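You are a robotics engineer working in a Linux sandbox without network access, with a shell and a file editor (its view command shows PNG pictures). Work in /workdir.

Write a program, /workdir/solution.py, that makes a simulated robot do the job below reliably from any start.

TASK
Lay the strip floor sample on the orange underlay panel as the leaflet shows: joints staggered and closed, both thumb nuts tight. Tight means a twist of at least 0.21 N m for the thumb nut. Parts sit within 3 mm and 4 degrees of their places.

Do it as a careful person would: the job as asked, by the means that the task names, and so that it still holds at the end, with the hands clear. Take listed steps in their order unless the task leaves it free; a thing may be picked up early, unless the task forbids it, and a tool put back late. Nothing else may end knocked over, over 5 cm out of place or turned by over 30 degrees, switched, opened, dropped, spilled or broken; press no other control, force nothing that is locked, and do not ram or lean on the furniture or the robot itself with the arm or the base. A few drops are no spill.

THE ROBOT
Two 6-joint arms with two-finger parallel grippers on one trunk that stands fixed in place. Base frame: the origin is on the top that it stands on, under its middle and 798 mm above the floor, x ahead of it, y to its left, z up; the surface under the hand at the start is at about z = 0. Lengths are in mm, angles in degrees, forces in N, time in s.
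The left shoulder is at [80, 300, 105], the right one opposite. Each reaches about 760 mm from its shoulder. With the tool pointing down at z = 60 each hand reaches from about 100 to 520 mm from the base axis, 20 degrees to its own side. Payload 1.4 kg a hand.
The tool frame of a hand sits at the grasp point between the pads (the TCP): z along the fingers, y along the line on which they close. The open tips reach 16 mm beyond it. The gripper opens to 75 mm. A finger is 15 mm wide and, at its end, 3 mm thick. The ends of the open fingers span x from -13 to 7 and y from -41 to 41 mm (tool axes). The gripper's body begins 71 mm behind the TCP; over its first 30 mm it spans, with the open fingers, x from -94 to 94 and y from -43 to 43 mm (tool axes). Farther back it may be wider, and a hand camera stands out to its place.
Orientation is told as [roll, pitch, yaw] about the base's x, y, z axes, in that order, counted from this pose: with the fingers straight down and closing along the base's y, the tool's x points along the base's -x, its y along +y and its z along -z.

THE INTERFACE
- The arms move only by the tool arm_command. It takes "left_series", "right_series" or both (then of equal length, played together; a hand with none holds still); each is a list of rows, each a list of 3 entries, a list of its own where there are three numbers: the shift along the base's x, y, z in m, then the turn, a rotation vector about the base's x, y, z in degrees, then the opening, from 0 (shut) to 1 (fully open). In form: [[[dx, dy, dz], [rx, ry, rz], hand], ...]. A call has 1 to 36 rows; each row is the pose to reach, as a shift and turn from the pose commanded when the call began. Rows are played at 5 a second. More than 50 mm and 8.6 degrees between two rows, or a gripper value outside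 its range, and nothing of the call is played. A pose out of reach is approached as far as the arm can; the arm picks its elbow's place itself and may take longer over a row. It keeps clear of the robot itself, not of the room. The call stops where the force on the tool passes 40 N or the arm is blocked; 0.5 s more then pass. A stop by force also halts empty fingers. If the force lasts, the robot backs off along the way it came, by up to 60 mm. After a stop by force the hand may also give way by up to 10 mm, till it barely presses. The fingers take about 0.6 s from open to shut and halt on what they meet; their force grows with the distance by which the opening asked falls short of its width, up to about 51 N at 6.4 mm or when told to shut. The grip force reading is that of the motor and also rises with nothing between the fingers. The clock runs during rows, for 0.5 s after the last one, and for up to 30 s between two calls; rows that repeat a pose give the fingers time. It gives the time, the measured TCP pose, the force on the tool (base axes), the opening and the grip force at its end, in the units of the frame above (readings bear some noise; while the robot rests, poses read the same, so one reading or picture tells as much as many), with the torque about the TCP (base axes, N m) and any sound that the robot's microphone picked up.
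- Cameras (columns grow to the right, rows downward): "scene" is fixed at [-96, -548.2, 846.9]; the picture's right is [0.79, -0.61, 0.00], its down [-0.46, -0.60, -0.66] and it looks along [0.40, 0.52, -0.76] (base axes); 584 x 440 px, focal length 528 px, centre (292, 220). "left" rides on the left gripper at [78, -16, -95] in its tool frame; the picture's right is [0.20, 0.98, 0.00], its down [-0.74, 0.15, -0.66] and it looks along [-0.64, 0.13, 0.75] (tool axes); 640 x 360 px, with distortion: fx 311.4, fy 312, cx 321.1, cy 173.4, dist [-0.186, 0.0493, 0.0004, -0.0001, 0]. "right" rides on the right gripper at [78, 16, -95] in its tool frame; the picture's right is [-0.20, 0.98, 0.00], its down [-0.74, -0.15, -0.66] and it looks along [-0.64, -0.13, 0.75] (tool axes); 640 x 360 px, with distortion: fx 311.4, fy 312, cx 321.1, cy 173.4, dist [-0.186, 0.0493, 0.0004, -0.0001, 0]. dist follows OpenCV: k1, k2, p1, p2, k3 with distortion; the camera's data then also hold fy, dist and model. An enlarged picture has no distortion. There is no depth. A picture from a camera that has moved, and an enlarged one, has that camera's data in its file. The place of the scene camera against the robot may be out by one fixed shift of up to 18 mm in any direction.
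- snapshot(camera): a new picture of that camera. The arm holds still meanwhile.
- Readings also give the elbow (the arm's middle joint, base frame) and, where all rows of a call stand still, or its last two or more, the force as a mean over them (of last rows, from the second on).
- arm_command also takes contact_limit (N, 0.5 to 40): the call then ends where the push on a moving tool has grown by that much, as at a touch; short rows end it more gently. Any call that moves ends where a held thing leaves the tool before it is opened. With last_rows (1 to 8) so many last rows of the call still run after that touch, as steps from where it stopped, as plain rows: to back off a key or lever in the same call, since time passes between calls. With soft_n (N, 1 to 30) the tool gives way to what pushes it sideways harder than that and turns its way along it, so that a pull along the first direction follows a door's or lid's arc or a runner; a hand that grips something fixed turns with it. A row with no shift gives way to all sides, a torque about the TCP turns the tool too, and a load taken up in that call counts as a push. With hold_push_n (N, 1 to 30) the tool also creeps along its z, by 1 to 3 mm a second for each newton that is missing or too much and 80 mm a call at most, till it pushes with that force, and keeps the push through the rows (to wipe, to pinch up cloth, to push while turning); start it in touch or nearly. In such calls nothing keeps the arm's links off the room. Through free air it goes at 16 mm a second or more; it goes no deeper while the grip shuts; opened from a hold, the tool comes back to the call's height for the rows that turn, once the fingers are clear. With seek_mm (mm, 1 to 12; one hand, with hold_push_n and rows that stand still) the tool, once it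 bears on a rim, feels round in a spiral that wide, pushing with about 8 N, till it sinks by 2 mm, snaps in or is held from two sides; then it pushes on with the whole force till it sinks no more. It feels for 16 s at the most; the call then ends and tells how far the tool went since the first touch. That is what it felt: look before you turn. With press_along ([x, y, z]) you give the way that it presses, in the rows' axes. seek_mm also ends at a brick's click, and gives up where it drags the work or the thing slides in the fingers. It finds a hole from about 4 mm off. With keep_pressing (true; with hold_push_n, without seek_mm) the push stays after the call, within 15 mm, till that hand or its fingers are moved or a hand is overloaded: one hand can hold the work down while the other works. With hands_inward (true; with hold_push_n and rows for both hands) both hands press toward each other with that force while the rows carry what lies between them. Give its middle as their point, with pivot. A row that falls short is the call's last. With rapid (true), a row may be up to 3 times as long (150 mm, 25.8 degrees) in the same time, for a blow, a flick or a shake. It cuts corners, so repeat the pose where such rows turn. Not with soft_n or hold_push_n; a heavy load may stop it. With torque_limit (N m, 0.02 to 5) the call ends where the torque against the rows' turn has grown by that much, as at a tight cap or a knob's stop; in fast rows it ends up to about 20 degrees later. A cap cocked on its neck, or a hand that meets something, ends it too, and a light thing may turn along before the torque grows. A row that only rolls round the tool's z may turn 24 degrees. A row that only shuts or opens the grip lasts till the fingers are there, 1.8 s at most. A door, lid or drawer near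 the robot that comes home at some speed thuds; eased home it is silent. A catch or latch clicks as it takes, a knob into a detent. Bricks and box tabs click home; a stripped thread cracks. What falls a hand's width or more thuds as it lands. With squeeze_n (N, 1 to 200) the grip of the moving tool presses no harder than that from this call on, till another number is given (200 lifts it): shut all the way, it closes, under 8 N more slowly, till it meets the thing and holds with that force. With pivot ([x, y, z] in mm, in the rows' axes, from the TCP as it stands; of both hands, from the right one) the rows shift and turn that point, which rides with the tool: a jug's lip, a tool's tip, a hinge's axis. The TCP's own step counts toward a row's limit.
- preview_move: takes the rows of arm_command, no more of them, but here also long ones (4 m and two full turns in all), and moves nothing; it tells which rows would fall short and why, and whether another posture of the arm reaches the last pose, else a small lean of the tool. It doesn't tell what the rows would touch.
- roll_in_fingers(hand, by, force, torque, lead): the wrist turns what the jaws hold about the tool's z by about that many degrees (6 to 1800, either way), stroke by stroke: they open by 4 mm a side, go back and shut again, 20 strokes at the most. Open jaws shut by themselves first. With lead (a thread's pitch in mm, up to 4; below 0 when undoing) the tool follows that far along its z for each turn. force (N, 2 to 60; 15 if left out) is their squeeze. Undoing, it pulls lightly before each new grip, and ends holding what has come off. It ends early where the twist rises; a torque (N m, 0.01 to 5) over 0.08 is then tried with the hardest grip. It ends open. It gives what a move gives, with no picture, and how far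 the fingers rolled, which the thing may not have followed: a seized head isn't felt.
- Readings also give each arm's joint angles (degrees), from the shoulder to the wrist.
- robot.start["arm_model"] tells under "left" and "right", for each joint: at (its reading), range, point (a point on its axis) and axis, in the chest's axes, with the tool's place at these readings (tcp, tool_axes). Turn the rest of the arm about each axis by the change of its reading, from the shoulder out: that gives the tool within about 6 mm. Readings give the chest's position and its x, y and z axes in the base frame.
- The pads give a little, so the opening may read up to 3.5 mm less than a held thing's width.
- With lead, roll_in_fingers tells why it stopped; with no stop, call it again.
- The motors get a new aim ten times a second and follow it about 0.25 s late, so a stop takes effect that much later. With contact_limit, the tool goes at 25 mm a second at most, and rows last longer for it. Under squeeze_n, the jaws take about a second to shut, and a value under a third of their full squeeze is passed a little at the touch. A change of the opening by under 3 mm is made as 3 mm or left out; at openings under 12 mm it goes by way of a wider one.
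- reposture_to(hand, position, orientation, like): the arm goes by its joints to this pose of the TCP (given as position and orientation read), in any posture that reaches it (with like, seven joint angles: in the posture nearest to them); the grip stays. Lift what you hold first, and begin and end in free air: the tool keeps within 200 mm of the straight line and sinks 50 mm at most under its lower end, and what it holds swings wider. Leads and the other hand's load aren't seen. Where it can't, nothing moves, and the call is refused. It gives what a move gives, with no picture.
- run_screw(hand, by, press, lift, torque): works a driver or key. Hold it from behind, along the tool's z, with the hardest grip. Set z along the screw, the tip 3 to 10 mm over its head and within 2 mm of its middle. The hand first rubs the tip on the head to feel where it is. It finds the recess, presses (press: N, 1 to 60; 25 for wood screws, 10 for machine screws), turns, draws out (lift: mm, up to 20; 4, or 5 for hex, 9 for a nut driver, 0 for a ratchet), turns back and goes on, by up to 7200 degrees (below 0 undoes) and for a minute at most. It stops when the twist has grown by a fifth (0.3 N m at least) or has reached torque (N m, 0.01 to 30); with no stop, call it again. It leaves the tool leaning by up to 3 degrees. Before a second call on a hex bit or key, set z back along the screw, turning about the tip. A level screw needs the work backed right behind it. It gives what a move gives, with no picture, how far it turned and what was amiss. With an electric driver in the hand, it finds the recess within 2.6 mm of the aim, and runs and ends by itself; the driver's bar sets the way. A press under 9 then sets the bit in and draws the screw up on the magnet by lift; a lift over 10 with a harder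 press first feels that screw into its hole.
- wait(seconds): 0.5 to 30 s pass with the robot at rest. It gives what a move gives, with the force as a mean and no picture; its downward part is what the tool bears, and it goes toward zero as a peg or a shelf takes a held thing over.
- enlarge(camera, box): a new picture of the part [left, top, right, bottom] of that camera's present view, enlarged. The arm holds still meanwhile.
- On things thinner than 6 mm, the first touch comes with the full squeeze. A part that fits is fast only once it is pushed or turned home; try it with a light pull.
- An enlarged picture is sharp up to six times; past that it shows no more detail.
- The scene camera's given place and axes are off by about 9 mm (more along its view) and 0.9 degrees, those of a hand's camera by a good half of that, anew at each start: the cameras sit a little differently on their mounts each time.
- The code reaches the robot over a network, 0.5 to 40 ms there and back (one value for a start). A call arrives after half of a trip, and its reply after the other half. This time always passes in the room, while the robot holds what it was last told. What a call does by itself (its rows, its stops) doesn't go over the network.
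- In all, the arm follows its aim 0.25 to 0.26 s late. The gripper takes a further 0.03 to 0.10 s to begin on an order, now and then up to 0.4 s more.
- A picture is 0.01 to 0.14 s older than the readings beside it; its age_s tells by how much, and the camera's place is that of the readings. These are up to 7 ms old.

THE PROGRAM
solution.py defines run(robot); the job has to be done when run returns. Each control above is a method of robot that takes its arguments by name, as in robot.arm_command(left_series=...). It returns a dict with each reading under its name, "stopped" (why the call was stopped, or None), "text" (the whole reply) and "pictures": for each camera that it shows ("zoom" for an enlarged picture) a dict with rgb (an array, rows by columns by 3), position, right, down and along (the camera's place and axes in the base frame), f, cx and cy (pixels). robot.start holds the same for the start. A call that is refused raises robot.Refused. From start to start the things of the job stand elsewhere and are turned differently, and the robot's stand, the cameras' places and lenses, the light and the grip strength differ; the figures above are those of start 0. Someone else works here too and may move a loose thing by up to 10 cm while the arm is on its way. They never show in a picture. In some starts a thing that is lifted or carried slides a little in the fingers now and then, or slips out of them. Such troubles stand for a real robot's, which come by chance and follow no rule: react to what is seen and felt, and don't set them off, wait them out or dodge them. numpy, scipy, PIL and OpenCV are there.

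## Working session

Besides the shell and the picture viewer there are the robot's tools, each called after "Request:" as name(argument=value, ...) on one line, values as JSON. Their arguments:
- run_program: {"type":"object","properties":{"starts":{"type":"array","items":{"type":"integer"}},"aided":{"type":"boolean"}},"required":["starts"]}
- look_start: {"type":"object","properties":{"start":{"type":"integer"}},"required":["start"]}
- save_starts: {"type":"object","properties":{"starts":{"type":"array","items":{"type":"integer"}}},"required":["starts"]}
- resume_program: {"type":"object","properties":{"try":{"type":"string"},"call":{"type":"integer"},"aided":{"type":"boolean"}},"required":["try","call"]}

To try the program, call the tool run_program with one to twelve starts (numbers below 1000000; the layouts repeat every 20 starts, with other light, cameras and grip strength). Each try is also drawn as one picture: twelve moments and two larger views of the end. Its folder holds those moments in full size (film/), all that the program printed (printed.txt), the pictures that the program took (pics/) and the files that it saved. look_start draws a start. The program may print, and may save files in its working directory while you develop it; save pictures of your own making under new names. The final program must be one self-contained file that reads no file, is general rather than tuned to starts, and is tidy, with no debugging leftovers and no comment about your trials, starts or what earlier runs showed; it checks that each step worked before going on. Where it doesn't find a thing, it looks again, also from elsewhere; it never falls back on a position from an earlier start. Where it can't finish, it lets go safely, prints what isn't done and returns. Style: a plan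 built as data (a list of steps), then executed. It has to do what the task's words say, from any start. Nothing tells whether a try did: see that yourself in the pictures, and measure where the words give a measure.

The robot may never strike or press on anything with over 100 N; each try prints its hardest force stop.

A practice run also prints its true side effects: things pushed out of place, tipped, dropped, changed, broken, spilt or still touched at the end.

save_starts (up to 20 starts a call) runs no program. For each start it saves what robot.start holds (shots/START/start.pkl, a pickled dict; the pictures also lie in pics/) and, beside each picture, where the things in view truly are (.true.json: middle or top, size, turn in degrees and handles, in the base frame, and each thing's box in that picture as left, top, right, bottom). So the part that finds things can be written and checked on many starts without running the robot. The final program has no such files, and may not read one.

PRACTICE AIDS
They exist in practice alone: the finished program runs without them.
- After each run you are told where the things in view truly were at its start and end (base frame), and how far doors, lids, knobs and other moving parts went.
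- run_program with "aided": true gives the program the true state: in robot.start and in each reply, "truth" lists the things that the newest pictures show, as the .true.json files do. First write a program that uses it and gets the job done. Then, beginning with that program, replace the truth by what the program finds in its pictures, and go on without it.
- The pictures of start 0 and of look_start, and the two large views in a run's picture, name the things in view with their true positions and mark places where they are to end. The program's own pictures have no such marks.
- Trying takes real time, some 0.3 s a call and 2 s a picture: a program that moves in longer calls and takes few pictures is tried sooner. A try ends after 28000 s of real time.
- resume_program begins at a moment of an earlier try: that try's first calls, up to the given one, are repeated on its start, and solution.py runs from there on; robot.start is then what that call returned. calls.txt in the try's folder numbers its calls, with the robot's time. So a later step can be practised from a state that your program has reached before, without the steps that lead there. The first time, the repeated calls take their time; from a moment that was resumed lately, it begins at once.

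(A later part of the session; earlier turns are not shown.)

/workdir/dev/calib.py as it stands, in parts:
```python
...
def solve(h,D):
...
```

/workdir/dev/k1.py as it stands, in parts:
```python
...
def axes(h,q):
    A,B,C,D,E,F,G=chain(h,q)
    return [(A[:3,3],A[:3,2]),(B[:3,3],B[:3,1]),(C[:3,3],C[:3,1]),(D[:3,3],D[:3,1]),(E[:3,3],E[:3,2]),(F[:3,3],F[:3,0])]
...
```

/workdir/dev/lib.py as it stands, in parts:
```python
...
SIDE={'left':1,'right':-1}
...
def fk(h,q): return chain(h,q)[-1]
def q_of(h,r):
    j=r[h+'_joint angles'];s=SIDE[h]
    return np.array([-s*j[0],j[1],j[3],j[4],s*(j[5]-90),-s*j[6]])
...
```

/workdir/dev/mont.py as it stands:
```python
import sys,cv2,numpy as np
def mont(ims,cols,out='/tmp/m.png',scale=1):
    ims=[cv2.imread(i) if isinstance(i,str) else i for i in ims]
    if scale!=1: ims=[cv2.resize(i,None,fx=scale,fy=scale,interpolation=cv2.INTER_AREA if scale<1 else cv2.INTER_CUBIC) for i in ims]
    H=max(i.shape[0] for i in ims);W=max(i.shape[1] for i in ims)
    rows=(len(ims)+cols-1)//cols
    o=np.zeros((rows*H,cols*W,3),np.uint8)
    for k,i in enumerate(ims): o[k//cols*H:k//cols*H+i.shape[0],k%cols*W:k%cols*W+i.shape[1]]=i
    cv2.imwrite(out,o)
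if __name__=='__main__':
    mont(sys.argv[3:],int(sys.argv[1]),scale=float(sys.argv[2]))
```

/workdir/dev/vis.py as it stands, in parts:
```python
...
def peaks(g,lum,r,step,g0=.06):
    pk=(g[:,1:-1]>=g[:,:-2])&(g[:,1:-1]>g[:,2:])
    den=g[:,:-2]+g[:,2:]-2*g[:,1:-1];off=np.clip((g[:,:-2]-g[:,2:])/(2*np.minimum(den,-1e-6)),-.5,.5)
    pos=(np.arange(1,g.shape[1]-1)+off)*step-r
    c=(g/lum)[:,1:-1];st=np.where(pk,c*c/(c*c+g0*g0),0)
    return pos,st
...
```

```bash
cd /workdir; python3 - <<'E'
import json,pickle,numpy as np
for s in range(20):
    T={}
    for c in ['scene','left','right']:
        j=json.load(open(f'shots/{s}/pics/000_{c}.true.json'))
        for t in j['things']: T[(t['name'],tuple(t.get('centre',t.get('top',[]))))]=t
    ab={'underlay panel':'P','long floor strip':'L','short floor strip':'S','skirting board':'K','threshold bar':'T','thumb nut':'N','blue work board':'B','strip floor leaflet':'F'}
    o=[]
    for k,t in sorted(T.items(),key=lambda kv:'PBFLKSTN'.find(ab.get(kv[0][0],'z'))):
        if t['name'] in ab: o.append(f"{ab[t['name']]}{t['centre'][0]:.0f},{t['centre'][1]:.0f}/{t['yaw']:.0f}"+(f"t{t['tilt']}" if t['tilt'] else ''))
    print(s,' '.join(o))
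E
ls runs/005_start0/pics | head -30; ls pics; python3 dev/mont.py 2 1 runs/005_start0/pics/00[1-8]_left.png runs/005_start0/pics/*_right.png 2>&1 | tail -1
```

```text
0 P327,56/-89 B328,56/-89 F676,124/-87 L186,276/-70 L288,291/-90 L370,293/-89 L480,312/0 K306,404/1 S143,-49/-64 S293,-339/-92t8 S208,-180/-100 S408,-213/-151 T494,-332/178t15 N518,395/-25t47 N517,-205/-82
1 P341,-100/-90 B342,-100/-90 F682,-105/-88 L265,141/-114 L142,116/-96t14 L388,136/-90 L471,136/-89 K327,249/0 S185,-324/37 S412,-490/-178t15 S232,-443/61 S536,-388/142t10 T315,-493/91t4 N545,211/148t12 N383,-431/-172
2 P385,-168/-90 B385,-168/-90 F730,-183/-84 L244,66/133 L351,68/-91 L433,68/-90 L515,67/-89 K372,181/0 S342,-385/-118 S191,-245/-111t14 S431,-379/-89 S513,-379/-90 T384,-523/-18 N482,247/125 N555,-545/-85
3 P302,16/79 B357,9/-96 F725,-33/-90 L203,269/6 L345,247/-97 L426,239/-96 L508,231/-94 K376,358/-6 S296,-377/4t15 S214,-192/105 S383,-206/-94 S465,-214/-96 T312,-304/-6 N561,368/-68 N425,-387/-141t45
4 P406,-2/180 B392,0/-90 F732,-47/-94 L191,239/-78t12 L357,236/-91 L438,236/-90 L563,336/107 K327,403/25t6 S202,-278/-86 S328,-203/-45 S221,-126/-106 S562,-370/48 T347,-394/128t4 N480,395/31 N470,-388/8t46
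5 P330,-132/-89 B331,-132/-89 F674,-157/-84 L161,72/156 L292,104/-90 L374,105/-89 L521,214/-4t7 K310,217/1 S179,-340/118 S299,-343/-88 S381,-342/-88 S462,-341/-89 T342,-526/-71t4 N524,152/2t43 N496,-500/95
6 P392,-102/-90 B392,-102/-90 F742,-132/-87 L213,147/-86 L356,134/-91 L438,134/-90 L530,156/95 K316,300/19t7 S228,-322/-125 S406,-313/140 S196,-170/155t9 S451,-489/-5t18 T379,-418/0 N568,278/-107 N572,-426/50
7 P391,-50/-90 B392,-50/-90 F722,-26/-84 L195,203/37t7 L332,196/99 L438,186/-90 L521,186/-89 K377,299/0 S193,-241/-101t14 S297,-250/-125 S309,-385/-150 S461,-272/-96 T562,-441/171t11 N404,349/-151 N387,-252/-97
8 P391,-150/-90 B392,-150/-90 F732,-131/-85 L208,133/92 L195,-86/-114t10 L373,37/-2 L521,86/-89 K380,244/-153t7 S195,-264/91t17 S357,-361/-89 S439,-361/-89 S521,-361/-90 T414,-548/-81t4 N574,219/24 N556,-144/-3
9 P384,-68/-89 B384,-68/-89 F738,-30/-86 L224,245/120 L343,167/-90 L425,169/-89 L507,171/-87 K414,342/-177t90 S256,-314/92 S201,-127/67 S462,-312/-3 S574,-390/67 T347,-409/-179 N577,184/-165t14 N366,-317/-42
10 P358,15/-90 B358,15/-90 F687,2/-88 L204,253/83 L324,251/-91 L406,251/-90 L488,250/-89 K458,383/-8 S206,-180/45 S322,-196/-89 S404,-196/-89 S510,-287/-96 T342,-301/0 N674,279/-105 N397,-393/88
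11 P380,85/-89 B381,85/-89 F716,124/-94 L258,318/-89 L340,320/-90 L191,133/-80 L449,319/-93 K363,495/-5 S314,-111/177 S189,-139/-112t12 S432,-125/-88 S521,-138/-176 T492,-288/-5 N528,478/-52t14 N502,-218/-73
12 P454,5/89 B389,3/-90 F715,47/-91 L189,247/-92t17 L305,247/-121 L437,239/-91 L519,238/-89 K377,353/0 S204,-189/-23 S212,83/130 S433,-208/-89 S515,-209/-91 T319,-337/100 N547,354/-90 N533,-384/57t51
13 P391,200/-90 B392,200/-90 L190,422/-1t6 L357,436/-91 L438,436/-90 L521,436/-89 K361,576/165 S203,200/123 S363,-162/-64 S460,-186/107t9 S585,-196/119t8 T215,-85/122 N516,586/-160t51 N453,-69/149
14 P391,-50/-90 B392,-50/-90 F732,-77/-93 L274,186/-91 L357,186/-91 L438,186/-90 L521,186/-89 K329,376/-6t90 S196,-199/132t9 S357,-261/-89 S439,-261/-89 S520,-261/-90 T377,-366/0 N591,193/-13t14 N532,-441/129t13
15 P391,0/-90 B392,0/-90 F732,-21/-88 L299,285/-173 L195,69/-75t12 L438,236/-90 L562,274/-160 K377,349/0 S255,-219/-119 S357,-211/-89 S494,-196/36 S593,-312/-83t13 T283,-339/4 N379,163/-159 N481,-387/-82t46
16 P391,0/-90 B392,0/-90 F730,11/-84 L227,205/-150 L357,236/-91 L438,236/-90 L521,236/-89 K377,349/0 S188,-128/-166t8 S357,-211/-89 S439,-211/-89 S563,-280/163 T389,-395/-107t4 N281,301/102 N279,-334/90
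17 P391,-100/-90 B392,-100/-90 F725,-139/-95 L216,160/58 L357,136/-91 L438,136/-90 L521,136/-89 K412,295/-1 S223,-311/-70 S192,-158/-145t9 S507,-301/130 S446,-481/-3 T377,-416/0 N573,-388/136
18 P428,13/3 B392,0/-90 F725,-38/-98 L196,167/-91t22 L357,236/-91 L438,236/-90 L521,236/-89 K342,367/-16 S203,-231/-3 S314,-165/-172 S189,-21/109t10 S515,-228/150 T370,-370/-28 N547,352/-90 N540,-347/3
19 P448,-167/89 B392,-150/-90 F719,-78/-88 L185,95/-16t6 L357,86/-91 L438,86/-90 L521,86/-89 K377,199/0 S222,-365/172 S357,-361/-89 S457,-370/150 S588,-403/-171t9 T337,-548/43t4 N552,237/179t44 N554,-518/-120
000_left.json
000_left.png
000_right.json
000_right.png
000_scene.json
000_scene.png
003_left.json
003_left.png
004_zoom.json
004_zoom.png
007_left.json
007_left.png
008_zoom.json
008_zoom.png
010_left.json
010_left.png
011_zoom.json
011_zoom.png
014_left.json
014_left.png
015_zoom.json
015_zoom.png
017_left.json
017_left.png
018_zoom.json
018_zoom.png
021_left.json
021_left.png
022_zoom.json
022_zoom.png
```

```bash
cd /workdir; ls runs/005_start0/pics | grep png | tr '\n' ' '; python3 dev/mont.py 2 1 runs/005_start0/pics/003_left.png runs/005_start0/pics/007_left.png runs/005_start0/pics/017_left.png runs/005_start0/pics/021_left.png
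```

```text
000_left.png 000_right.png 000_scene.png 003_left.png 004_zoom.png 007_left.png 008_zoom.png 010_left.png 011_zoom.png 014_left.png 015_zoom.png 017_left.png 018_zoom.png 021_left.png 022_zoom.png 025_left.png 026_zoom.png 028_left.png 029_zoom.png 033_right.png 034_zoom.png 037_right.png 038_zoom.png 040_right.png 041_zoom.png 044_right.png 045_zoom.png 
```

View /tmp/m.png

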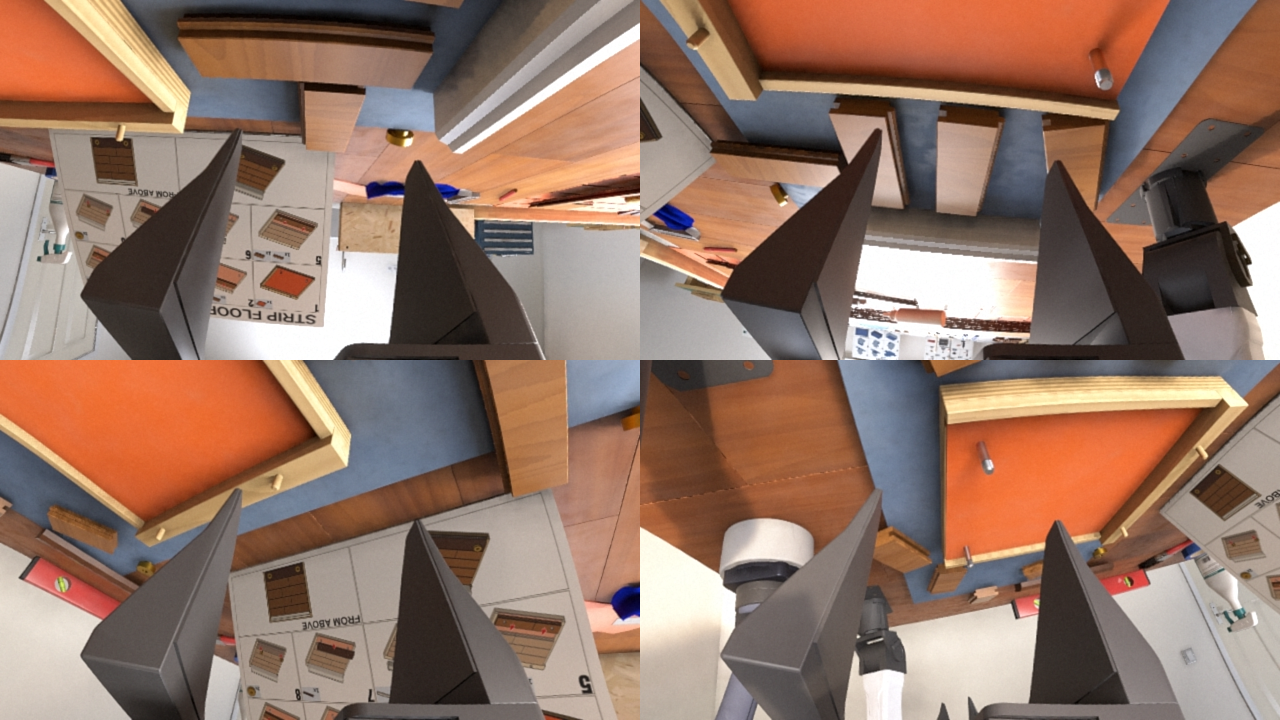

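```bash
cd /workdir; python3 dev/mont.py 2 1 runs/005_start0/pics/025_left.png runs/005_start0/pics/028_left.png runs/005_start0/pics/033_right.png runs/005_start0/pics/037_right.png runs/005_start0/pics/040_right.png runs/005_start0/pics/044_right.png; cat runs/005_start0/calls.txt | head -30
```

```text
1 2.8 s arm_command
2 4.5 s arm_command
3 4.6 s snapshot
4 4.6 s enlarge
5 9.1 s arm_command
6 9.1 s snapshot
7 9.1 s enlarge
8 12.9 s arm_command
9 12.9 s snapshot
10 13.0 s enlarge
11 19.4 s arm_command
12 19.4 s snapshot
13 19.4 s enlarge
14 22.6 s arm_command
15 22.7 s snapshot
16 22.7 s enlarge
17 26.1 s arm_command
18 26.1 s snapshot
19 26.2 s enlarge
20 33.4 s arm_command
21 33.4 s snapshot
22 33.4 s enlarge
23 38.0 s arm_command
24 38.0 s snapshot
25 38.1 s enlarge
26 40.7 s arm_command
27 43.9 s arm_command
28 44.0 s snapshot
29 44.0 s enlarge
30 46.8 s arm_command
```

View /tmp/m.png

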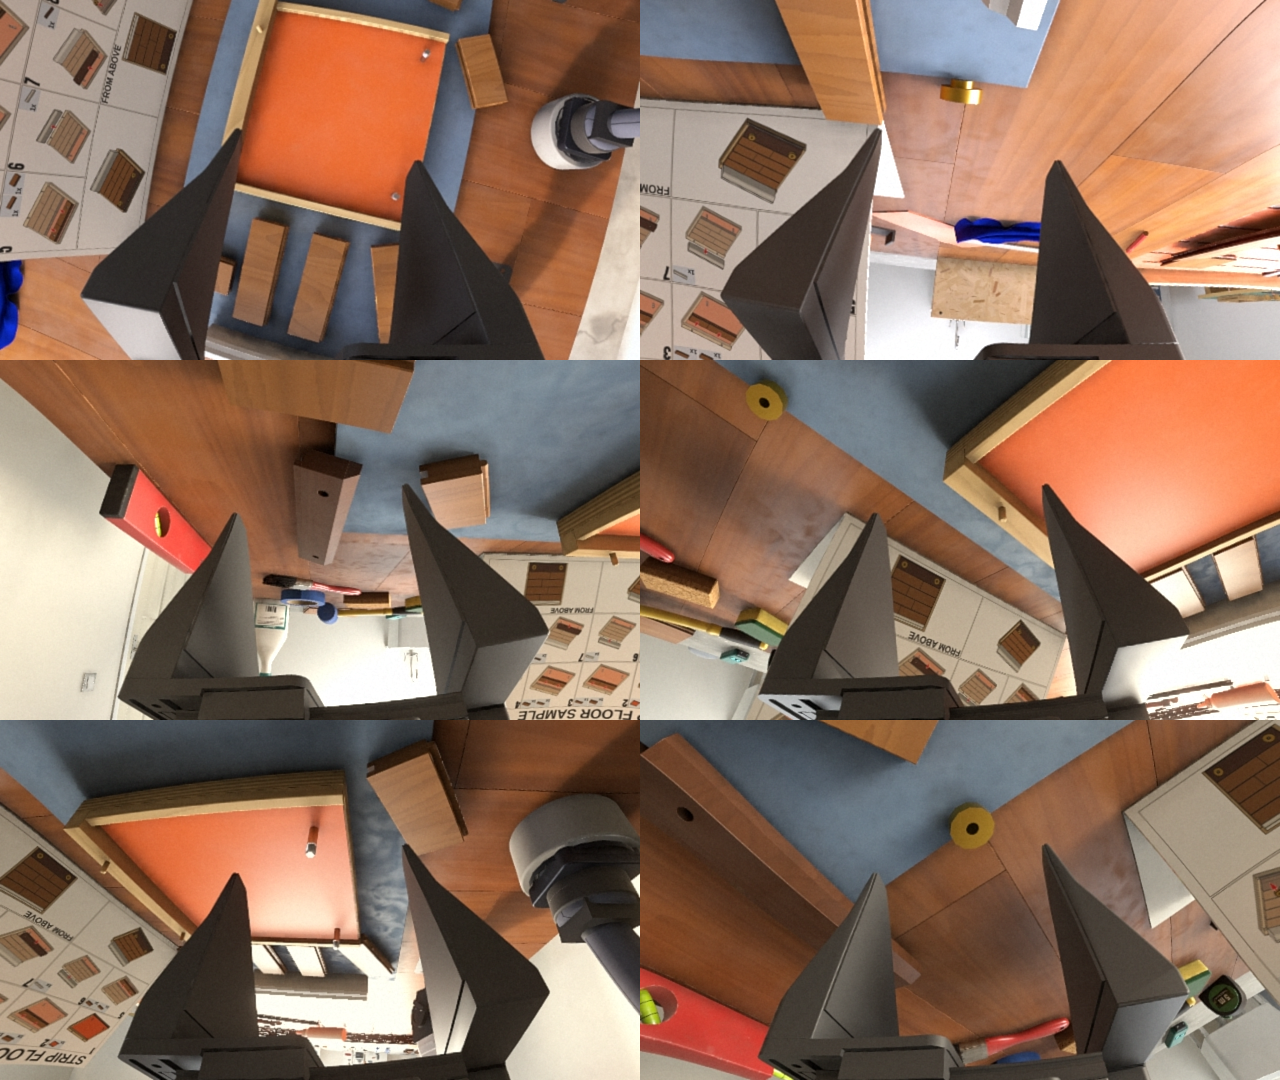

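```bash
mkdir -p /workdir/src && cd /workdir/src && cat > s1_geom.py <<'E'
"""Lays the strip floor sample: eight strips, the skirting, the threshold bar and two thumb nuts.

The hand cameras find the panel, which then serves as the target that calibrates both arms.
Every part is found by fitting its edges to pictures, is measured again in the hand, and is
looked at once more where it ends. Lengths are in mm and angles in degrees; a pose is a 4 x 4
matrix, and most functions take whole arrays of poses.
"""
import itertools

import cv2
import numpy as np
from scipy.optimize import least_squares
from scipy.spatial.transform import Rotation


class Trouble(Exception):
    """A step did not work; it may be tried again."""


# ---------------------------------------------------------------- poses

RAD = np.pi / 180
X, Y, Z = 0, 1, 2


def spin(axis, angle):
    """The turn about one coordinate axis."""
    angle = np.asarray(angle, float) * RAD
    i, j = (axis + 1) % 3, (axis + 2) % 3
    pose = np.zeros(angle.shape + (4, 4))
    pose[..., axis, axis] = pose[..., 3, 3] = 1
    pose[..., i, i] = pose[..., j, j] = np.cos(angle)
    pose[..., j, i] = np.sin(angle)
    pose[..., i, j] = -pose[..., j, i]
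    return pose


def shift(x=0, y=0, z=0):
    place = np.stack(np.broadcast_arrays(x, y, z), -1)
    pose = np.tile(np.eye(4), place.shape[:-1] + (1, 1))
    pose[..., :3, 3] = place
    return pose


def twist(step):
    """The pose for a shift and a rotation vector, six numbers in all."""
    step = np.array(step, float)
    pose = shift(step[..., 0], step[..., 1], step[..., 2])
    turn = Rotation.from_rotvec(step[..., 3:].reshape(-1, 3) * RAD).as_matrix()
    pose[..., :3, :3] = turn.reshape(step.shape[:-1] + (3, 3))
    return pose


def untwist(pose):
    turn = Rotation.from_matrix(pose[..., :3, :3].reshape(-1, 3, 3)).as_rotvec() / RAD
    return np.concatenate([pose[..., :3, 3], turn.reshape(pose.shape[:-2] + (3,))], -1)


def inv(pose):
    back = np.zeros_like(pose)
    back[..., :3, :3] = np.swapaxes(pose[..., :3, :3], -1, -2)
    back[..., :3, 3:] = -back[..., :3, :3] @ pose[..., :3, 3:]
    back[..., 3, 3] = 1
    return back


def apply(pose, points):
    """A point or a list of points, carried by each pose."""
    points = np.asarray(points, float)
    origin = pose[..., :3, 3] if points.ndim == 1 else pose[..., None, :3, 3]
    return points @ np.swapaxes(pose[..., :3, :3], -1, -2) + origin


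def flat(x, y, z, yaw):
    """A level pose."""
    return shift(x, y, z) @ spin(Z, yaw)


def yaw_of(pose):
    return np.arctan2(pose[..., 1, 0], pose[..., 0, 0]) / RAD


def tilt_of(pose):
    return np.arccos(np.clip(pose[..., 2, 2], -1, 1)) / RAD


def levelled(pose, z):
    return flat(pose[0, 3], pose[1, 3], z, yaw_of(pose))


def norm(vectors):
    return np.linalg.norm(vectors, axis=-1)


def unit(vectors):
    return vectors / np.maximum(norm(vectors), 1e-9)[..., None]


def between(start, end):
    """The shift and the turn, both in the outer axes, that lead from one pose to another."""
    step = untwist(end @ inv(start))
    step[..., :3] = end[..., :3, 3] - start[..., :3, 3]
    return step


def stepped(pose, step):
    """The pose after a shift and a turn about its own origin, both in the outer axes."""
    step = np.asarray(step, float)
    after = twist(step) @ pose
    after[..., :3, 3] = pose[..., :3, 3] + step[..., :3]
    return after


def grid(*axes):
    """All combinations of the given values, one column for each list."""
    return np.stack(np.meshgrid(*axes, indexing="ij"), -1).reshape(-1, len(axes)).astype(float)


def spaced(low, high, gap):
    return np.linspace(low, high, int(np.ceil(abs(high - low) / gap)) + 1)
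E
cat > s2_shapes.py <<'E'
# ---------------------------------------------------------------- the things of the job
# The panel's frame lies under its middle, with y toward its wall. A part's frame lies under its
# middle too, with the same axes as the panel once the part is laid.

BOARD_TOP = 9.0
UNDERLAY, RAIL_TOP, WALL_TOP, STUD_TOP, DOWEL_TOP = 22.2, 30.5, 40.6, 50.0, 54.0
RAIL_X, WALL_Y = 121.0, 105.6
STUD_X, STUD_Y, DOWEL_X, DOWEL_Y = 90.0, -100.7, 80.0, 114.4
STRIP_HEIGHT, ROW_PITCH, NUT_HEIGHT = 18.0, 45.0, 14.0


class Shape:
    """A rigid model: points on edges for fitting, faces that hide, and boxes to keep clear of."""

    def __init__(self, name, gap):
        self.name, self.gap = name, gap
        self.edges, self.faces, self.boxes = [], [], []

    def edge(self, start, end, normal, other_normal, outline_only=False):
        self.edges.append((start, end, normal, other_normal, outline_only))

    def prism(self, profile, low, high, axis=X, round_=False, ends=(True, True), skip=()):
        """An anticlockwise profile drawn out along an axis; skip lists corners that don't show."""
        def place(point, along):
            return np.roll([along, point[0], point[1]], axis).astype(float)

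        profile = np.array(profile, float)
        sides = np.roll(profile, -1, 0) - profile
        normals = [place(unit(np.array([side[1], -side[0]])), 0) for side in sides]
        forward = place((0, 0), 1)
        for i, (corner, side) in enumerate(zip(profile, sides)):
            if i not in skip:
                self.edge(place(corner, low), place(corner, high), normals[i - 1], normals[i], round_)
            for shown, along, normal in zip(ends, (low, high), (-forward, forward)):
                if shown:
                    self.edge(place(corner, along), place(corner + side, along), normals[i], normal)
            self.faces.append((place(corner, low), place(side, 0), forward * (high - low)))
        return self

    def rod(self, x, y, radius, low, high, sides=12, **options):
        angles = (np.arange(sides) + 0.5) * 2 * np.pi / sides
        profile = np.c_[x + radius * np.cos(angles), y + radius * np.sin(angles)]
        return self.prism(profile, low, high, Z, True, **options)

    def ring(self, x, y, radius, z, sides=12):
        """The rim of a hole or of a pin's end."""
        angles = np.arange(sides + 1) * 2 * np.pi / sides
        points = np.c_[x + radius * np.cos(angles), y + radius * np.sin(angles), np.full(sides + 1, z)]
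        for start, end in zip(points, points[1:]):
            self.edge(start, end, (0, 0, 1), (0, 0, 1))
        return self

    def box(self, xs, ys, zs):
        self.boxes.append(grid(xs, ys, zs))
        return self

    def done(self):
        start, end, first, second, outline_only = (np.array(column) for column in zip(*self.edges))
        counts = np.maximum(1, np.round(norm(end - start) / self.gap)).astype(int)
        edge = np.repeat(np.arange(len(counts)), counts)
        share = np.concatenate([(np.arange(count) + 0.5) / count for count in counts])
        self.points = start[edge] + (end - start)[edge] * share[:, None]
        self.steps = ((end - start) / counts[:, None])[edge]
        self.normals = np.stack([first[edge], second[edge]]).astype(float)
        self.outline_only = outline_only[edge]
        self.faces = np.array(self.faces)
        corners = np.concatenate(self.boxes)
        self.low, self.high = corners.min(0), corners.max(0)
        self.corners = grid(*zip(self.low, self.high))
        self.centre = (self.low + self.high) / 2
        self.radius = norm(self.high - self.centre)
        return self


def panel_shape():
    shape = Shape("panel", 7)
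    x, y = 131.0, 127.5
    shape.prism([(-y, 0), (y, 0), (y, UNDERLAY), (-y, UNDERLAY)], -x, x)
    shape.edges = [edge for edge in shape.edges if min(edge[0][Z], edge[1][Z]) < 1]
    shape.edge((-RAIL_X, -y, UNDERLAY), (RAIL_X, -y, UNDERLAY), (0, 0, 1), (0, -1, 0))
    shape.edge((-RAIL_X, -y, 18), (RAIL_X, -y, 18), (0, -1, 0), (0, -1, 0))
    shape.prism([(WALL_Y, UNDERLAY), (y, UNDERLAY), (y, WALL_TOP), (WALL_Y, WALL_TOP)], -x, x, skip=[1])
    shape.edges = [edge for edge in shape.edges
                   if not (edge[0][Z] == edge[1][Z] == UNDERLAY and edge[0][X] == edge[1][X])]
    shape.box((-x, x), (-y, y), (0, UNDERLAY)).box((-x, x), (WALL_Y, y), (0, WALL_TOP))
    for side in (-1, 1):
        a, b = sorted((side * (RAIL_X + 0.3), side * x))
        shape.prism([(UNDERLAY, a), (RAIL_TOP, a), (RAIL_TOP, b), (UNDERLAY, b)], -y, WALL_Y, Y,
                    ends=(True, False), skip=[3 if side > 0 else 0])
        shape.box((a, b), (-y, y), (0, RAIL_TOP))
        for px, py, radius, foot, top in ((side * STUD_X, STUD_Y, 4, STUD_TOP - 11, STUD_TOP),
                                          (side * DOWEL_X, DOWEL_Y, 3, WALL_TOP, DOWEL_TOP)):
            shape.rod(px, py, radius, foot, top - 1.4, ends=(False, False)).ring(px, py, radius - 1.2, top, 8)
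            shape.box((px - radius, px + radius), (py - radius, py + radius), (0, top))
    return shape.done()


def strip_shape(name, length):
    x = length / 2
    profile = [(-20, 0), (25, 0), (25, 5.8), (19, 5.8), (19, 12.2), (25, 12.2), (25, 18), (-20, 18),
               (-20, 11.6), (-25, 11.3), (-25, 6.7), (-20, 6.4)]
    shape = Shape(name, 6).prism(profile, -x, x)
    return shape.box((-x, x), (-20, 25), (0, 18)).box((-x, x), (-25, -20), (6.4, 11.6)).done()


def skirting_shape():
    profile = [(-11, 0), (11, 0), (11, 50), (3, 50), (-1, 44), (-8, 41), (-11, 36.2)]
    return Shape("skirting", 7).prism(profile, -120, 120).box((-120, 120), (-11, 11), (0, 50)).done()


def threshold_shape():
    profile = [(-24.5, 0), (19, 0), (19, 12.8), (24.5, 12.8), (24.5, 18), (-14.2, 18), (-24.5, 10.2)]
    shape = Shape("threshold bar", 7).prism(profile, -120, 120)
    shape.ring(-STUD_X, 0, 4.75, 18).ring(STUD_X, 0, 4.75, 18)
    return shape.box((-120, 120), (-24.5, 24.5), (0, 18)).done()


def nut_shape():
    shape = Shape("thumb nut", 4).rod(0, 0, 14.8, 5, NUT_HEIGHT, 24).rod(0, 0, 8, 0, 5, 16, ends=(True, False))
    return shape.ring(0, 0, 4.25, NUT_HEIGHT).box((-15, 15), (-15, 15), (0, NUT_HEIGHT)).done()


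def board_shape():
    profile = [(-190, 0), (190, 0), (190, BOARD_TOP), (-190, BOARD_TOP)]
    shape = Shape("board", 14).prism(profile, -380, 380, skip=[0, 1])
    return shape.box((-380, 380), (-190, 190), (0, BOARD_TOP)).done()


def leaflet_shape():
    """The leaflet in its own plane: the frame lies on its lower edge, with y up along its face."""
    shape = Shape("leaflet", 12).prism([(0, -1), (288, -1), (288, 0), (0, 0)], -210, 210, skip=[0, 1])
    return shape.box((-210, 210), (0, 288), (-1, 0)).done()


PANEL, BOARD, LEAFLET = panel_shape(), board_shape(), leaflet_shape()
LONG, SHORT = strip_shape("long strip", 145), strip_shape("short strip", 95)
SKIRTING, THRESHOLD, NUT = skirting_shape(), threshold_shape(), nut_shape()
LEAFLET_SLOPE = 67.0


class Thing:
    """A shape at a pose, with how well the pictures bore that pose out."""

    def __init__(self, shape, pose, score=0.0):
        self.shape, self.pose, self.score = shape, pose, score

    @property
    def centre(self):
        return apply(self.pose, self.shape.centre)

    @property
    def corners(self):
        return apply(self.pose, self.shape.corners)

    @property
    def faces(self):
        faces = self.shape.faces @ self.pose[:3, :3].T
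        faces[:, 0] += self.pose[:3, 3]
        return faces
E
cat > s3_vision.py <<'E'
# ---------------------------------------------------------------- pictures and edge fitting

FEATURES = np.array([[1 / 3, 0.8, -0.8], [1 / 3, 0.0, 1.6], [1 / 3, -0.8, -0.8]], np.float32)


class View:
    """A picture with its camera's pose and the part of it that the fingers cover."""

    def __init__(self, picture, pose):
        self.rgb = np.ascontiguousarray(picture["rgb"], np.uint8)
        self.focal = np.array([picture["f"], picture.get("fy") or picture["f"]], float)
        self.middle = np.array([picture["cx"], picture["cy"]], float) - 0.5
        self.bend = np.array(picture.get("dist", np.zeros(5)), float)
        self.size = np.array(self.rgb.shape[1::-1])
        self.pose = pose
        self.covered = np.zeros(self.rgb.shape[:2], np.uint8)

    @property
    def eye(self):
        return self.pose[:3, 3]

    def lens(self, local):
        """The pixels of points that are given in the camera's frame."""
        flat_ = np.clip(local[..., :2] / np.maximum(local[..., 2:], 1), -1.7, 1.7)
        r2 = (flat_ ** 2).sum(-1, keepdims=True)
        k1, k2, p1, p2, k3 = self.bend
        skew = 2 * flat_[..., :1] * flat_[..., 1:] * (p1, p2) + (r2 + 2 * flat_ ** 2) * (p2, p1)
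        return (flat_ * (1 + r2 * (k1 + r2 * (k2 + r2 * k3))) + skew) * self.focal + self.middle

    def pixels(self, points):
        return self.lens(apply(inv(self.pose), points))

    def cover(self, hulls, margin):
        """Marks what convex bodies, given in the camera's frame, hide."""
        self.covered[:] = 0
        for hull in hulls:
            outline = cv2.convexHull(np.round(self.lens(hull)).astype(np.int32))
            cv2.fillConvexPoly(self.covered, outline, 1)
            cv2.polylines(self.covered, [outline], True, 1, max(1, int(2 * margin * self.focal[0] / 110)))

    def shows(self, pixels, border=3):
        inside = ((pixels > border) & (pixels < self.size - 1 - border)).all(-1)
        at = np.clip(pixels, 0, self.size - 1).astype(int)
        return inside & (self.covered[at[..., 1], at[..., 0]] == 0)

    def colours(self, pixels):
        """The colours at a two-dimensional array of pixels."""
        return cv2.remap(self.rgb, pixels.astype(np.float32), None, cv2.INTER_LINEAR,
                         borderMode=cv2.BORDER_REPLICATE).astype(np.float32)


def hidden(eye, points, faces):
    """Which points lie behind one of the parallelograms (corner, side, side)."""
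    corner, u, v = faces[:, 0], faces[:, 1], faces[:, 2]
    normal = np.cross(u, v)
    area = (normal ** 2).sum(1, keepdims=True)
    rays, offset = points - eye, eye - corner
    share = -(offset * normal).sum(1) / (rays @ normal.T + 1e-9)
    hit = (share > 0) & (share < 1 - 0.6 / norm(rays)[:, None])
    for axis in (np.cross(v, normal) / area, np.cross(normal, u) / area):
        along = (offset * axis).sum(1) + share * (rays @ axis.T)
        hit &= (along > 0) & (along < 1)
    return hit.any(1)


def visible_edges(thing, view, others):
    """The numbers of the thing's edge points that the view shows, and which are on its outline."""
    shape = thing.shape
    facing = (unit(apply(inv(thing.pose), view.eye) - shape.points) * shape.normals).sum(-1)
    outline = (facing[0] > 0) != (facing[1] > 0)
    points = apply(thing.pose, shape.points)
    shown = np.where(shape.outline_only, outline, facing.max(0) > 0.02) & view.shows(view.pixels(points))
    index = np.flatnonzero(shown)
    if len(index):
        ray = thing.centre - view.eye
        faces = [thing.faces]
        for other in others:
            to_other = other.centre - view.eye
            nearest_on_ray = ray * np.clip(to_other @ ray / (ray @ ray), 0, 1)
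            if norm(to_other - nearest_on_ray) < other.shape.radius + shape.radius:
                faces.append(other.faces)
        index = index[~hidden(view.eye, points[index], np.concatenate(faces))]
    return index, outline[index]


class Probe:
    """Short lines across a thing's visible edges, and the edges that the pictures have on them.

    Offsets along a line count in its own unit, a little over a pixel. The rows of slope tell how
    far each edge moves along its line for a twist of the thing in its own frame.
    """

    def __init__(self, thing, views, others):
        self.lines = []
        columns = [(np.zeros((0, 6)), np.zeros(0), np.zeros(0, int), np.zeros(0, int))]
        for number, view in enumerate(views):
            index, outline = visible_edges(thing, view, others)
            local, to_camera = thing.shape.points[index], inv(view.pose) @ thing.pose
            pixels = view.lens(apply(to_camera, local))
            moves = np.stack([view.lens(apply(to_camera, local + axis * 0.01)) - pixels
                              for axis in np.eye(3)], -1) * 100
            along = (moves @ thing.shape.steps[index][..., None])[..., 0]
            size = np.hypot(1, 0.25 * view.focal[0] / apply(to_camera, local)[:, Z])[:, None]
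            across = unit(along)[:, ::-1] * (1, -1)
            pull = (across[:, None] @ moves)[:, 0] / size
            keep = norm(along) > 0.8
            if keep.any():
                self.lines.append((view, pixels[keep], along[keep], (across * size)[keep]))
                columns.append((np.c_[pull, np.cross(local, pull) * RAD][keep], np.where(outline, 1, 0.7)[keep],
                                index[keep], np.full(keep.sum(), number)))
        self.slope, self.weight, self.index, self.view = (np.concatenate(part) for part in zip(*columns))

    def read(self, reach):
        """Finds the peaks of contrast within that reach: their offsets and their strengths, 0 to 1."""
        offsets = np.arange(-reach - 1.5, reach + 1.6, 0.5)[:, None]
        profiles = np.concatenate([
            sum(view.colours((pixels + along * share)[:, None] + across[:, None] * offsets)
                for share in (-0.36, -0.12, 0.12, 0.36))
            for view, pixels, along, across in self.lines]) @ (FEATURES / 4)
        brightness = (profiles[:, 4:, 0] + profiles[:, :-4, 0]) / 2 + 25
        contrast = norm(profiles[:, 4:] - profiles[:, :-4])
        before, here, after = contrast[:, :-2], contrast[:, 1:-1], contrast[:, 2:]
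        nudge = np.clip((before - after) / np.minimum(2 * (before + after - 2 * here), -1e-6), -0.5, 0.5)
        level = (here / brightness[:, 1:-1]) ** 2
        self.reach = reach
        self.offset = offsets[3:-3, 0] + nudge / 2
        self.strength = np.where((here >= before) & (here > after), level / (level + 0.06 ** 2), 0)
        return self

    def match(self, width, moved=0):
        """For each line the best peak near the model's edge: its offset and its worth."""
        worth = self.strength * np.exp(-((self.offset - np.reshape(moved, (-1, 1))) / width) ** 2 / 2)
        best = np.arange(len(worth)), worth.argmax(1)
        return self.offset[best], worth[best]

    def search(self, spread, effort):
        """The twist, likely under that covariance, that lays the most edges on peaks."""
        random = np.random.default_rng(0)
        root = np.linalg.cholesky(spread)
        slope = (self.slope @ root).astype(np.float32)
        count, length = self.strength.shape
        stiffness = slope.T @ slope / count
        best = None
        for width, trials in ((3, 1500), (2, 600), (1.2, 400), (0.8, 300)):
            trials = int(trials * effort)
            reward = np.zeros((count, length), np.float32)
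            for lag in range(-int(width * 4), int(width * 4) + 1):
                reward = np.maximum(reward, np.roll(self.strength, lag, 1) * np.exp(-(lag / 2 / width) ** 2 / 2))
            reward = (reward - reward.mean(1, keepdims=True)) * self.weight[:, None]
            reward[:, [0, -1]] = 0
            for share in (1, 0.7, 0.4):
                if best is None:
                    tried = np.r_[np.zeros((1, 6)), random.standard_normal((2 * trials, 6)) * 0.9]
                else:
                    jump = np.linalg.cholesky(np.linalg.inv(stiffness / (width * share) ** 2 + 4 * np.eye(6)))
                    parents = best[(random.random(trials) ** 2 * len(best)).astype(int)]
                    tried = np.r_[best, parents + random.standard_normal((trials, 6)) @ jump.T]
                at = np.clip((tried.astype(np.float32) @ slope.T + self.reach) * 2 + 0.5, 0, length - 1)
                total = reward.ravel()[at.astype(np.int32) + np.arange(count, dtype=np.int32) * length].sum(1)
                best = tried[np.argsort((tried ** 2).sum(1) - total)[:int(12 * width)]]
        return root @ best[0]


def fit(thing, views, spread, others=(), effort=1.0):
    """Moves the thing onto the edges in the views, and scores the match from 0 to 1.

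    spread holds the standard deviations, or the covariance, of its pose in its own frame. The
    thing also gets what the pictures alone tell of its pose, as an information matrix.
    """
    spread = np.array(spread, float)
    spread = np.diag(spread ** 2) if spread.ndim == 1 else spread
    others = [other for other in others if other is not thing]
    start, prior, wide = thing.pose, np.linalg.inv(spread), spread
    thing.score, thing.seen, thing.information = 0.0, 0, np.zeros((6, 6))
    for stage in ("wide", "narrow", "fine", "final"):
        probe = Probe(thing, views, others)
        if len(probe.slope) < 12:
            return thing
        reach = 3 * np.percentile(np.sqrt((probe.slope @ wide * probe.slope).sum(1)), 80)
        if stage == "wide" or (stage == "narrow" and reach > 4):
            reach = int(np.clip(reach, 5, 45 if stage == "wide" else 9))
            step, wide = probe.read(reach).search(wide, effort), wide * 0.1
        else:
            probe.read(4)
            so_far, step = untwist(inv(start) @ thing.pose), np.zeros(6)
            for width in (1.4, 1.0, 0.8) if stage != "final" else (0.8, 0.7):
                offset, worth = probe.match(width, probe.slope @ step)
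                weight = worth / 0.7 ** 2
                thing.information = probe.slope.T @ (probe.slope * weight[:, None])
                step = np.linalg.solve(thing.information + prior, probe.slope.T @ (weight * offset) - prior @ so_far)
        thing.pose = thing.pose @ twist(step)
    thing.score = np.average(probe.match(0.9, probe.slope @ step)[1], weights=probe.weight)
    thing.seen = len(probe.slope)
    return thing


class Overhead:
    """A part of the table as a raster, on which views are drawn as if seen from straight above."""

    def __init__(self, low, high, cell):
        self.low, self.cell = np.array(low, float), cell
        self.xs, self.ys = np.meshgrid(np.arange(low[0], high[0], cell), np.arange(low[1], high[1], cell))

    def picture(self, view, z):
        """The view's colours on the plane at that height, and where it shows that plane."""
        pixels = view.pixels(np.c_[self.xs.ravel(), self.ys.ravel(), np.full(self.xs.size, z)])
        pixels = pixels.reshape(self.xs.shape + (2,))
        return view.colours(pixels), view.shows(pixels)

    def best_rectangle(self, merit, length, width, yaws):
        """Where a rectangle of that size holds the most merit: its mean, place and yaw."""
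        found = []
        half = int(np.hypot(length, width) / 2 / self.cell) + 1
        offsets = grid(np.arange(-half, half + 1), np.arange(-half, half + 1), [0])[:, [1, 0, 2]] * self.cell
        for yaw in yaws:
            local = np.abs(apply(spin(Z, -yaw), offsets))
            stamp = np.clip(np.minimum(length / 2 - local[:, X], width / 2 - local[:, Y]) / self.cell + 0.5, 0, 1)
            stamp = (stamp / stamp.sum()).reshape(2 * half + 1, -1).astype(np.float32)
            mean = cv2.filter2D(merit.astype(np.float32), -1, stamp, borderType=cv2.BORDER_CONSTANT)
            at = np.unravel_index(mean.argmax(), mean.shape)
            found.append((mean[at], self.xs[at], self.ys[at], yaw))
        return max(found)
E
cd /workdir; python3 - <<'E'
import sys,pickle;sys.path.insert(0,'dev')
from lib import *
for s in range(0,20,3):
    d=pickle.load(open(f'shots/{s}/start.pkl','rb'))
    print(s,[ (fk(h,q_of(h,d))[:3,3]-d[h+'_position']).round(1) for h in SIDE],q_of('left',d),d['chest position'],d['pictures']['left']['f'],d['pictures']['left']['cx'],d['pictures']['left'].get('dist'))
print(d['arm_model']['left']); print(d.keys()); print({k:v for k,v in d['pictures']['left'].items() if k!='rgb'})
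d=pickle.load(open(f'shots/13/start.pkl','rb'));print(q_of('left',d),d['left_position'])
E
```

```text
0 [array([-0.1, -0.3, -0.2]), array([ 0.2, -0.3, -0.2])] [-0.4 25.8 74.7 80.5 -0.2 -0.4] [-0.0, 0.1, 105.2] 311.4 321.1 [-0.19  0.05  0.   -0.    0.  ]
3 [array([-0.2, -0.4, -0.2]), array([0.1, 0.3, 0.3])] [-0.4 25.6 77.6 78.  -0.4 -0.2] [-0.0, 0.2, 105.1] 311.4 321.1 [-0.19  0.05  0.   -0.    0.  ]
6 [array([ 0.1,  0. , -0.3]), array([0.4, 0. , 0.1])] [-0.3 25.6 75.9 79.7 -0.3 -0.3] [-0.0, 0.1, 105.2] 311.4 321.1 [-0.19  0.05  0.   -0.    0.  ]
9 [array([-0.2,  0.3,  0.4]), array([-0. , -0.1, -0.4])] [-0.3 25.7 75.6 79.9 -0.2 -0.3] [-0.2, 0.0, 105.2] 311.4 321.1 [-0.19  0.05  0.   -0.    0.  ]
12 [array([ 0.2, -0.1, -0. ]), array([ 0.1, -0.1,  0.1])] [-0.4 25.8 75.9 79.3 -0.3 -0.3] [-0.3, -0.1, 105.0] 311.4 321.1 [-0.19  0.05  0.   -0.    0.  ]
15 [array([ 0.5, -0.1, -0.3]), array([-0.1, -0.1, -0.1])] [-0.4 26.  72.7 82.4 -0.2 -0.3] [0.1, -0.1, 104.9] 311.4 321.1 [-0.19  0.05  0.   -0.    0.  ]
18 [array([ 0.1, -0. , -0.3]), array([-0.4,  0.3,  0.1])] [-0.4 25.7 74.9 80.5 -0.2 -0.4] [-0.1, -0.1, 105.0] 311.4 321.1 [-0.19  0.05  0.   -0.    0.  ]
{'at': [0.37, 25.71, 0.0, 74.86, 80.53, 89.78, 0.37], 'range': [[-148.0, 173.0], [-88.0, 118.0], [0.0, 0.0], [2.0, 175.0], [-88.0, 88.0], [2.0, 178.0], [-118.0, 118.0]], 'point': [[60.0, 300.0, -40.9], [80.0, 299.8, 0.0], [80.0, 299.8, 0.0], [194.5, 299.1, 237.9], [446.3, 297.5, 252.0], [484.4, 297.3, 177.2], [444.3, 297.4, 142.7]], 'axis': [[0.0, 0.0, -1.0], [0.0064, 1.0, 0.0], [0.0, 0.0, 0.0], [0.0064, 1.0, 0.0], [0.0064, 1.0, 0.0], [0.9998, -0.0064, -0.0192], [0.0192, 0.0037, 0.9998]], 'slides': [False, False, False, False, False, False, False], 'tcp': [397.8, 296.9, 12.6], 'tool_axes': [[-0.9998, -0.0001, 0.0192], [-0.0002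, 1.0, -0.0037], [-0.0192, -0.0037, -0.9998]]}
dict_keys(['stopped', 'text', 'clock', 'left_position', 'left_orientation', 'left_wrist_force', 'left_torque', 'left_width', 'left_finger_force', 'left_joint angles', 'left_elbow', 'right_position', 'right_orientation', 'right_wrist_force', 'right_torque', 'right_width', 'right_finger_force', 'right_joint angles', 'right_elbow', 'chest position', 'chest axes', 'pictures', 'arm_model'])
{'position': array([322. , 281. , 214.2]), 'right': array([-0.2 ,  0.98,  0.  ]), 'down': array([0.75, 0.15, 0.64]), 'along': array([ 0.63,  0.13, -0.77]), 'f': 311.4, 'cx': 321.1, 'cy': 173.4, 'fy': 312.0, 'dist': array([-0.19,  0.05,  0.  , -0.  ,  0.  ]), 'model': 'radial', 'age_s': 0.032}
[ 45.4   4.4 102.6  72.8   0.5  45.5] [220.6, 509.7, 114.1]
```

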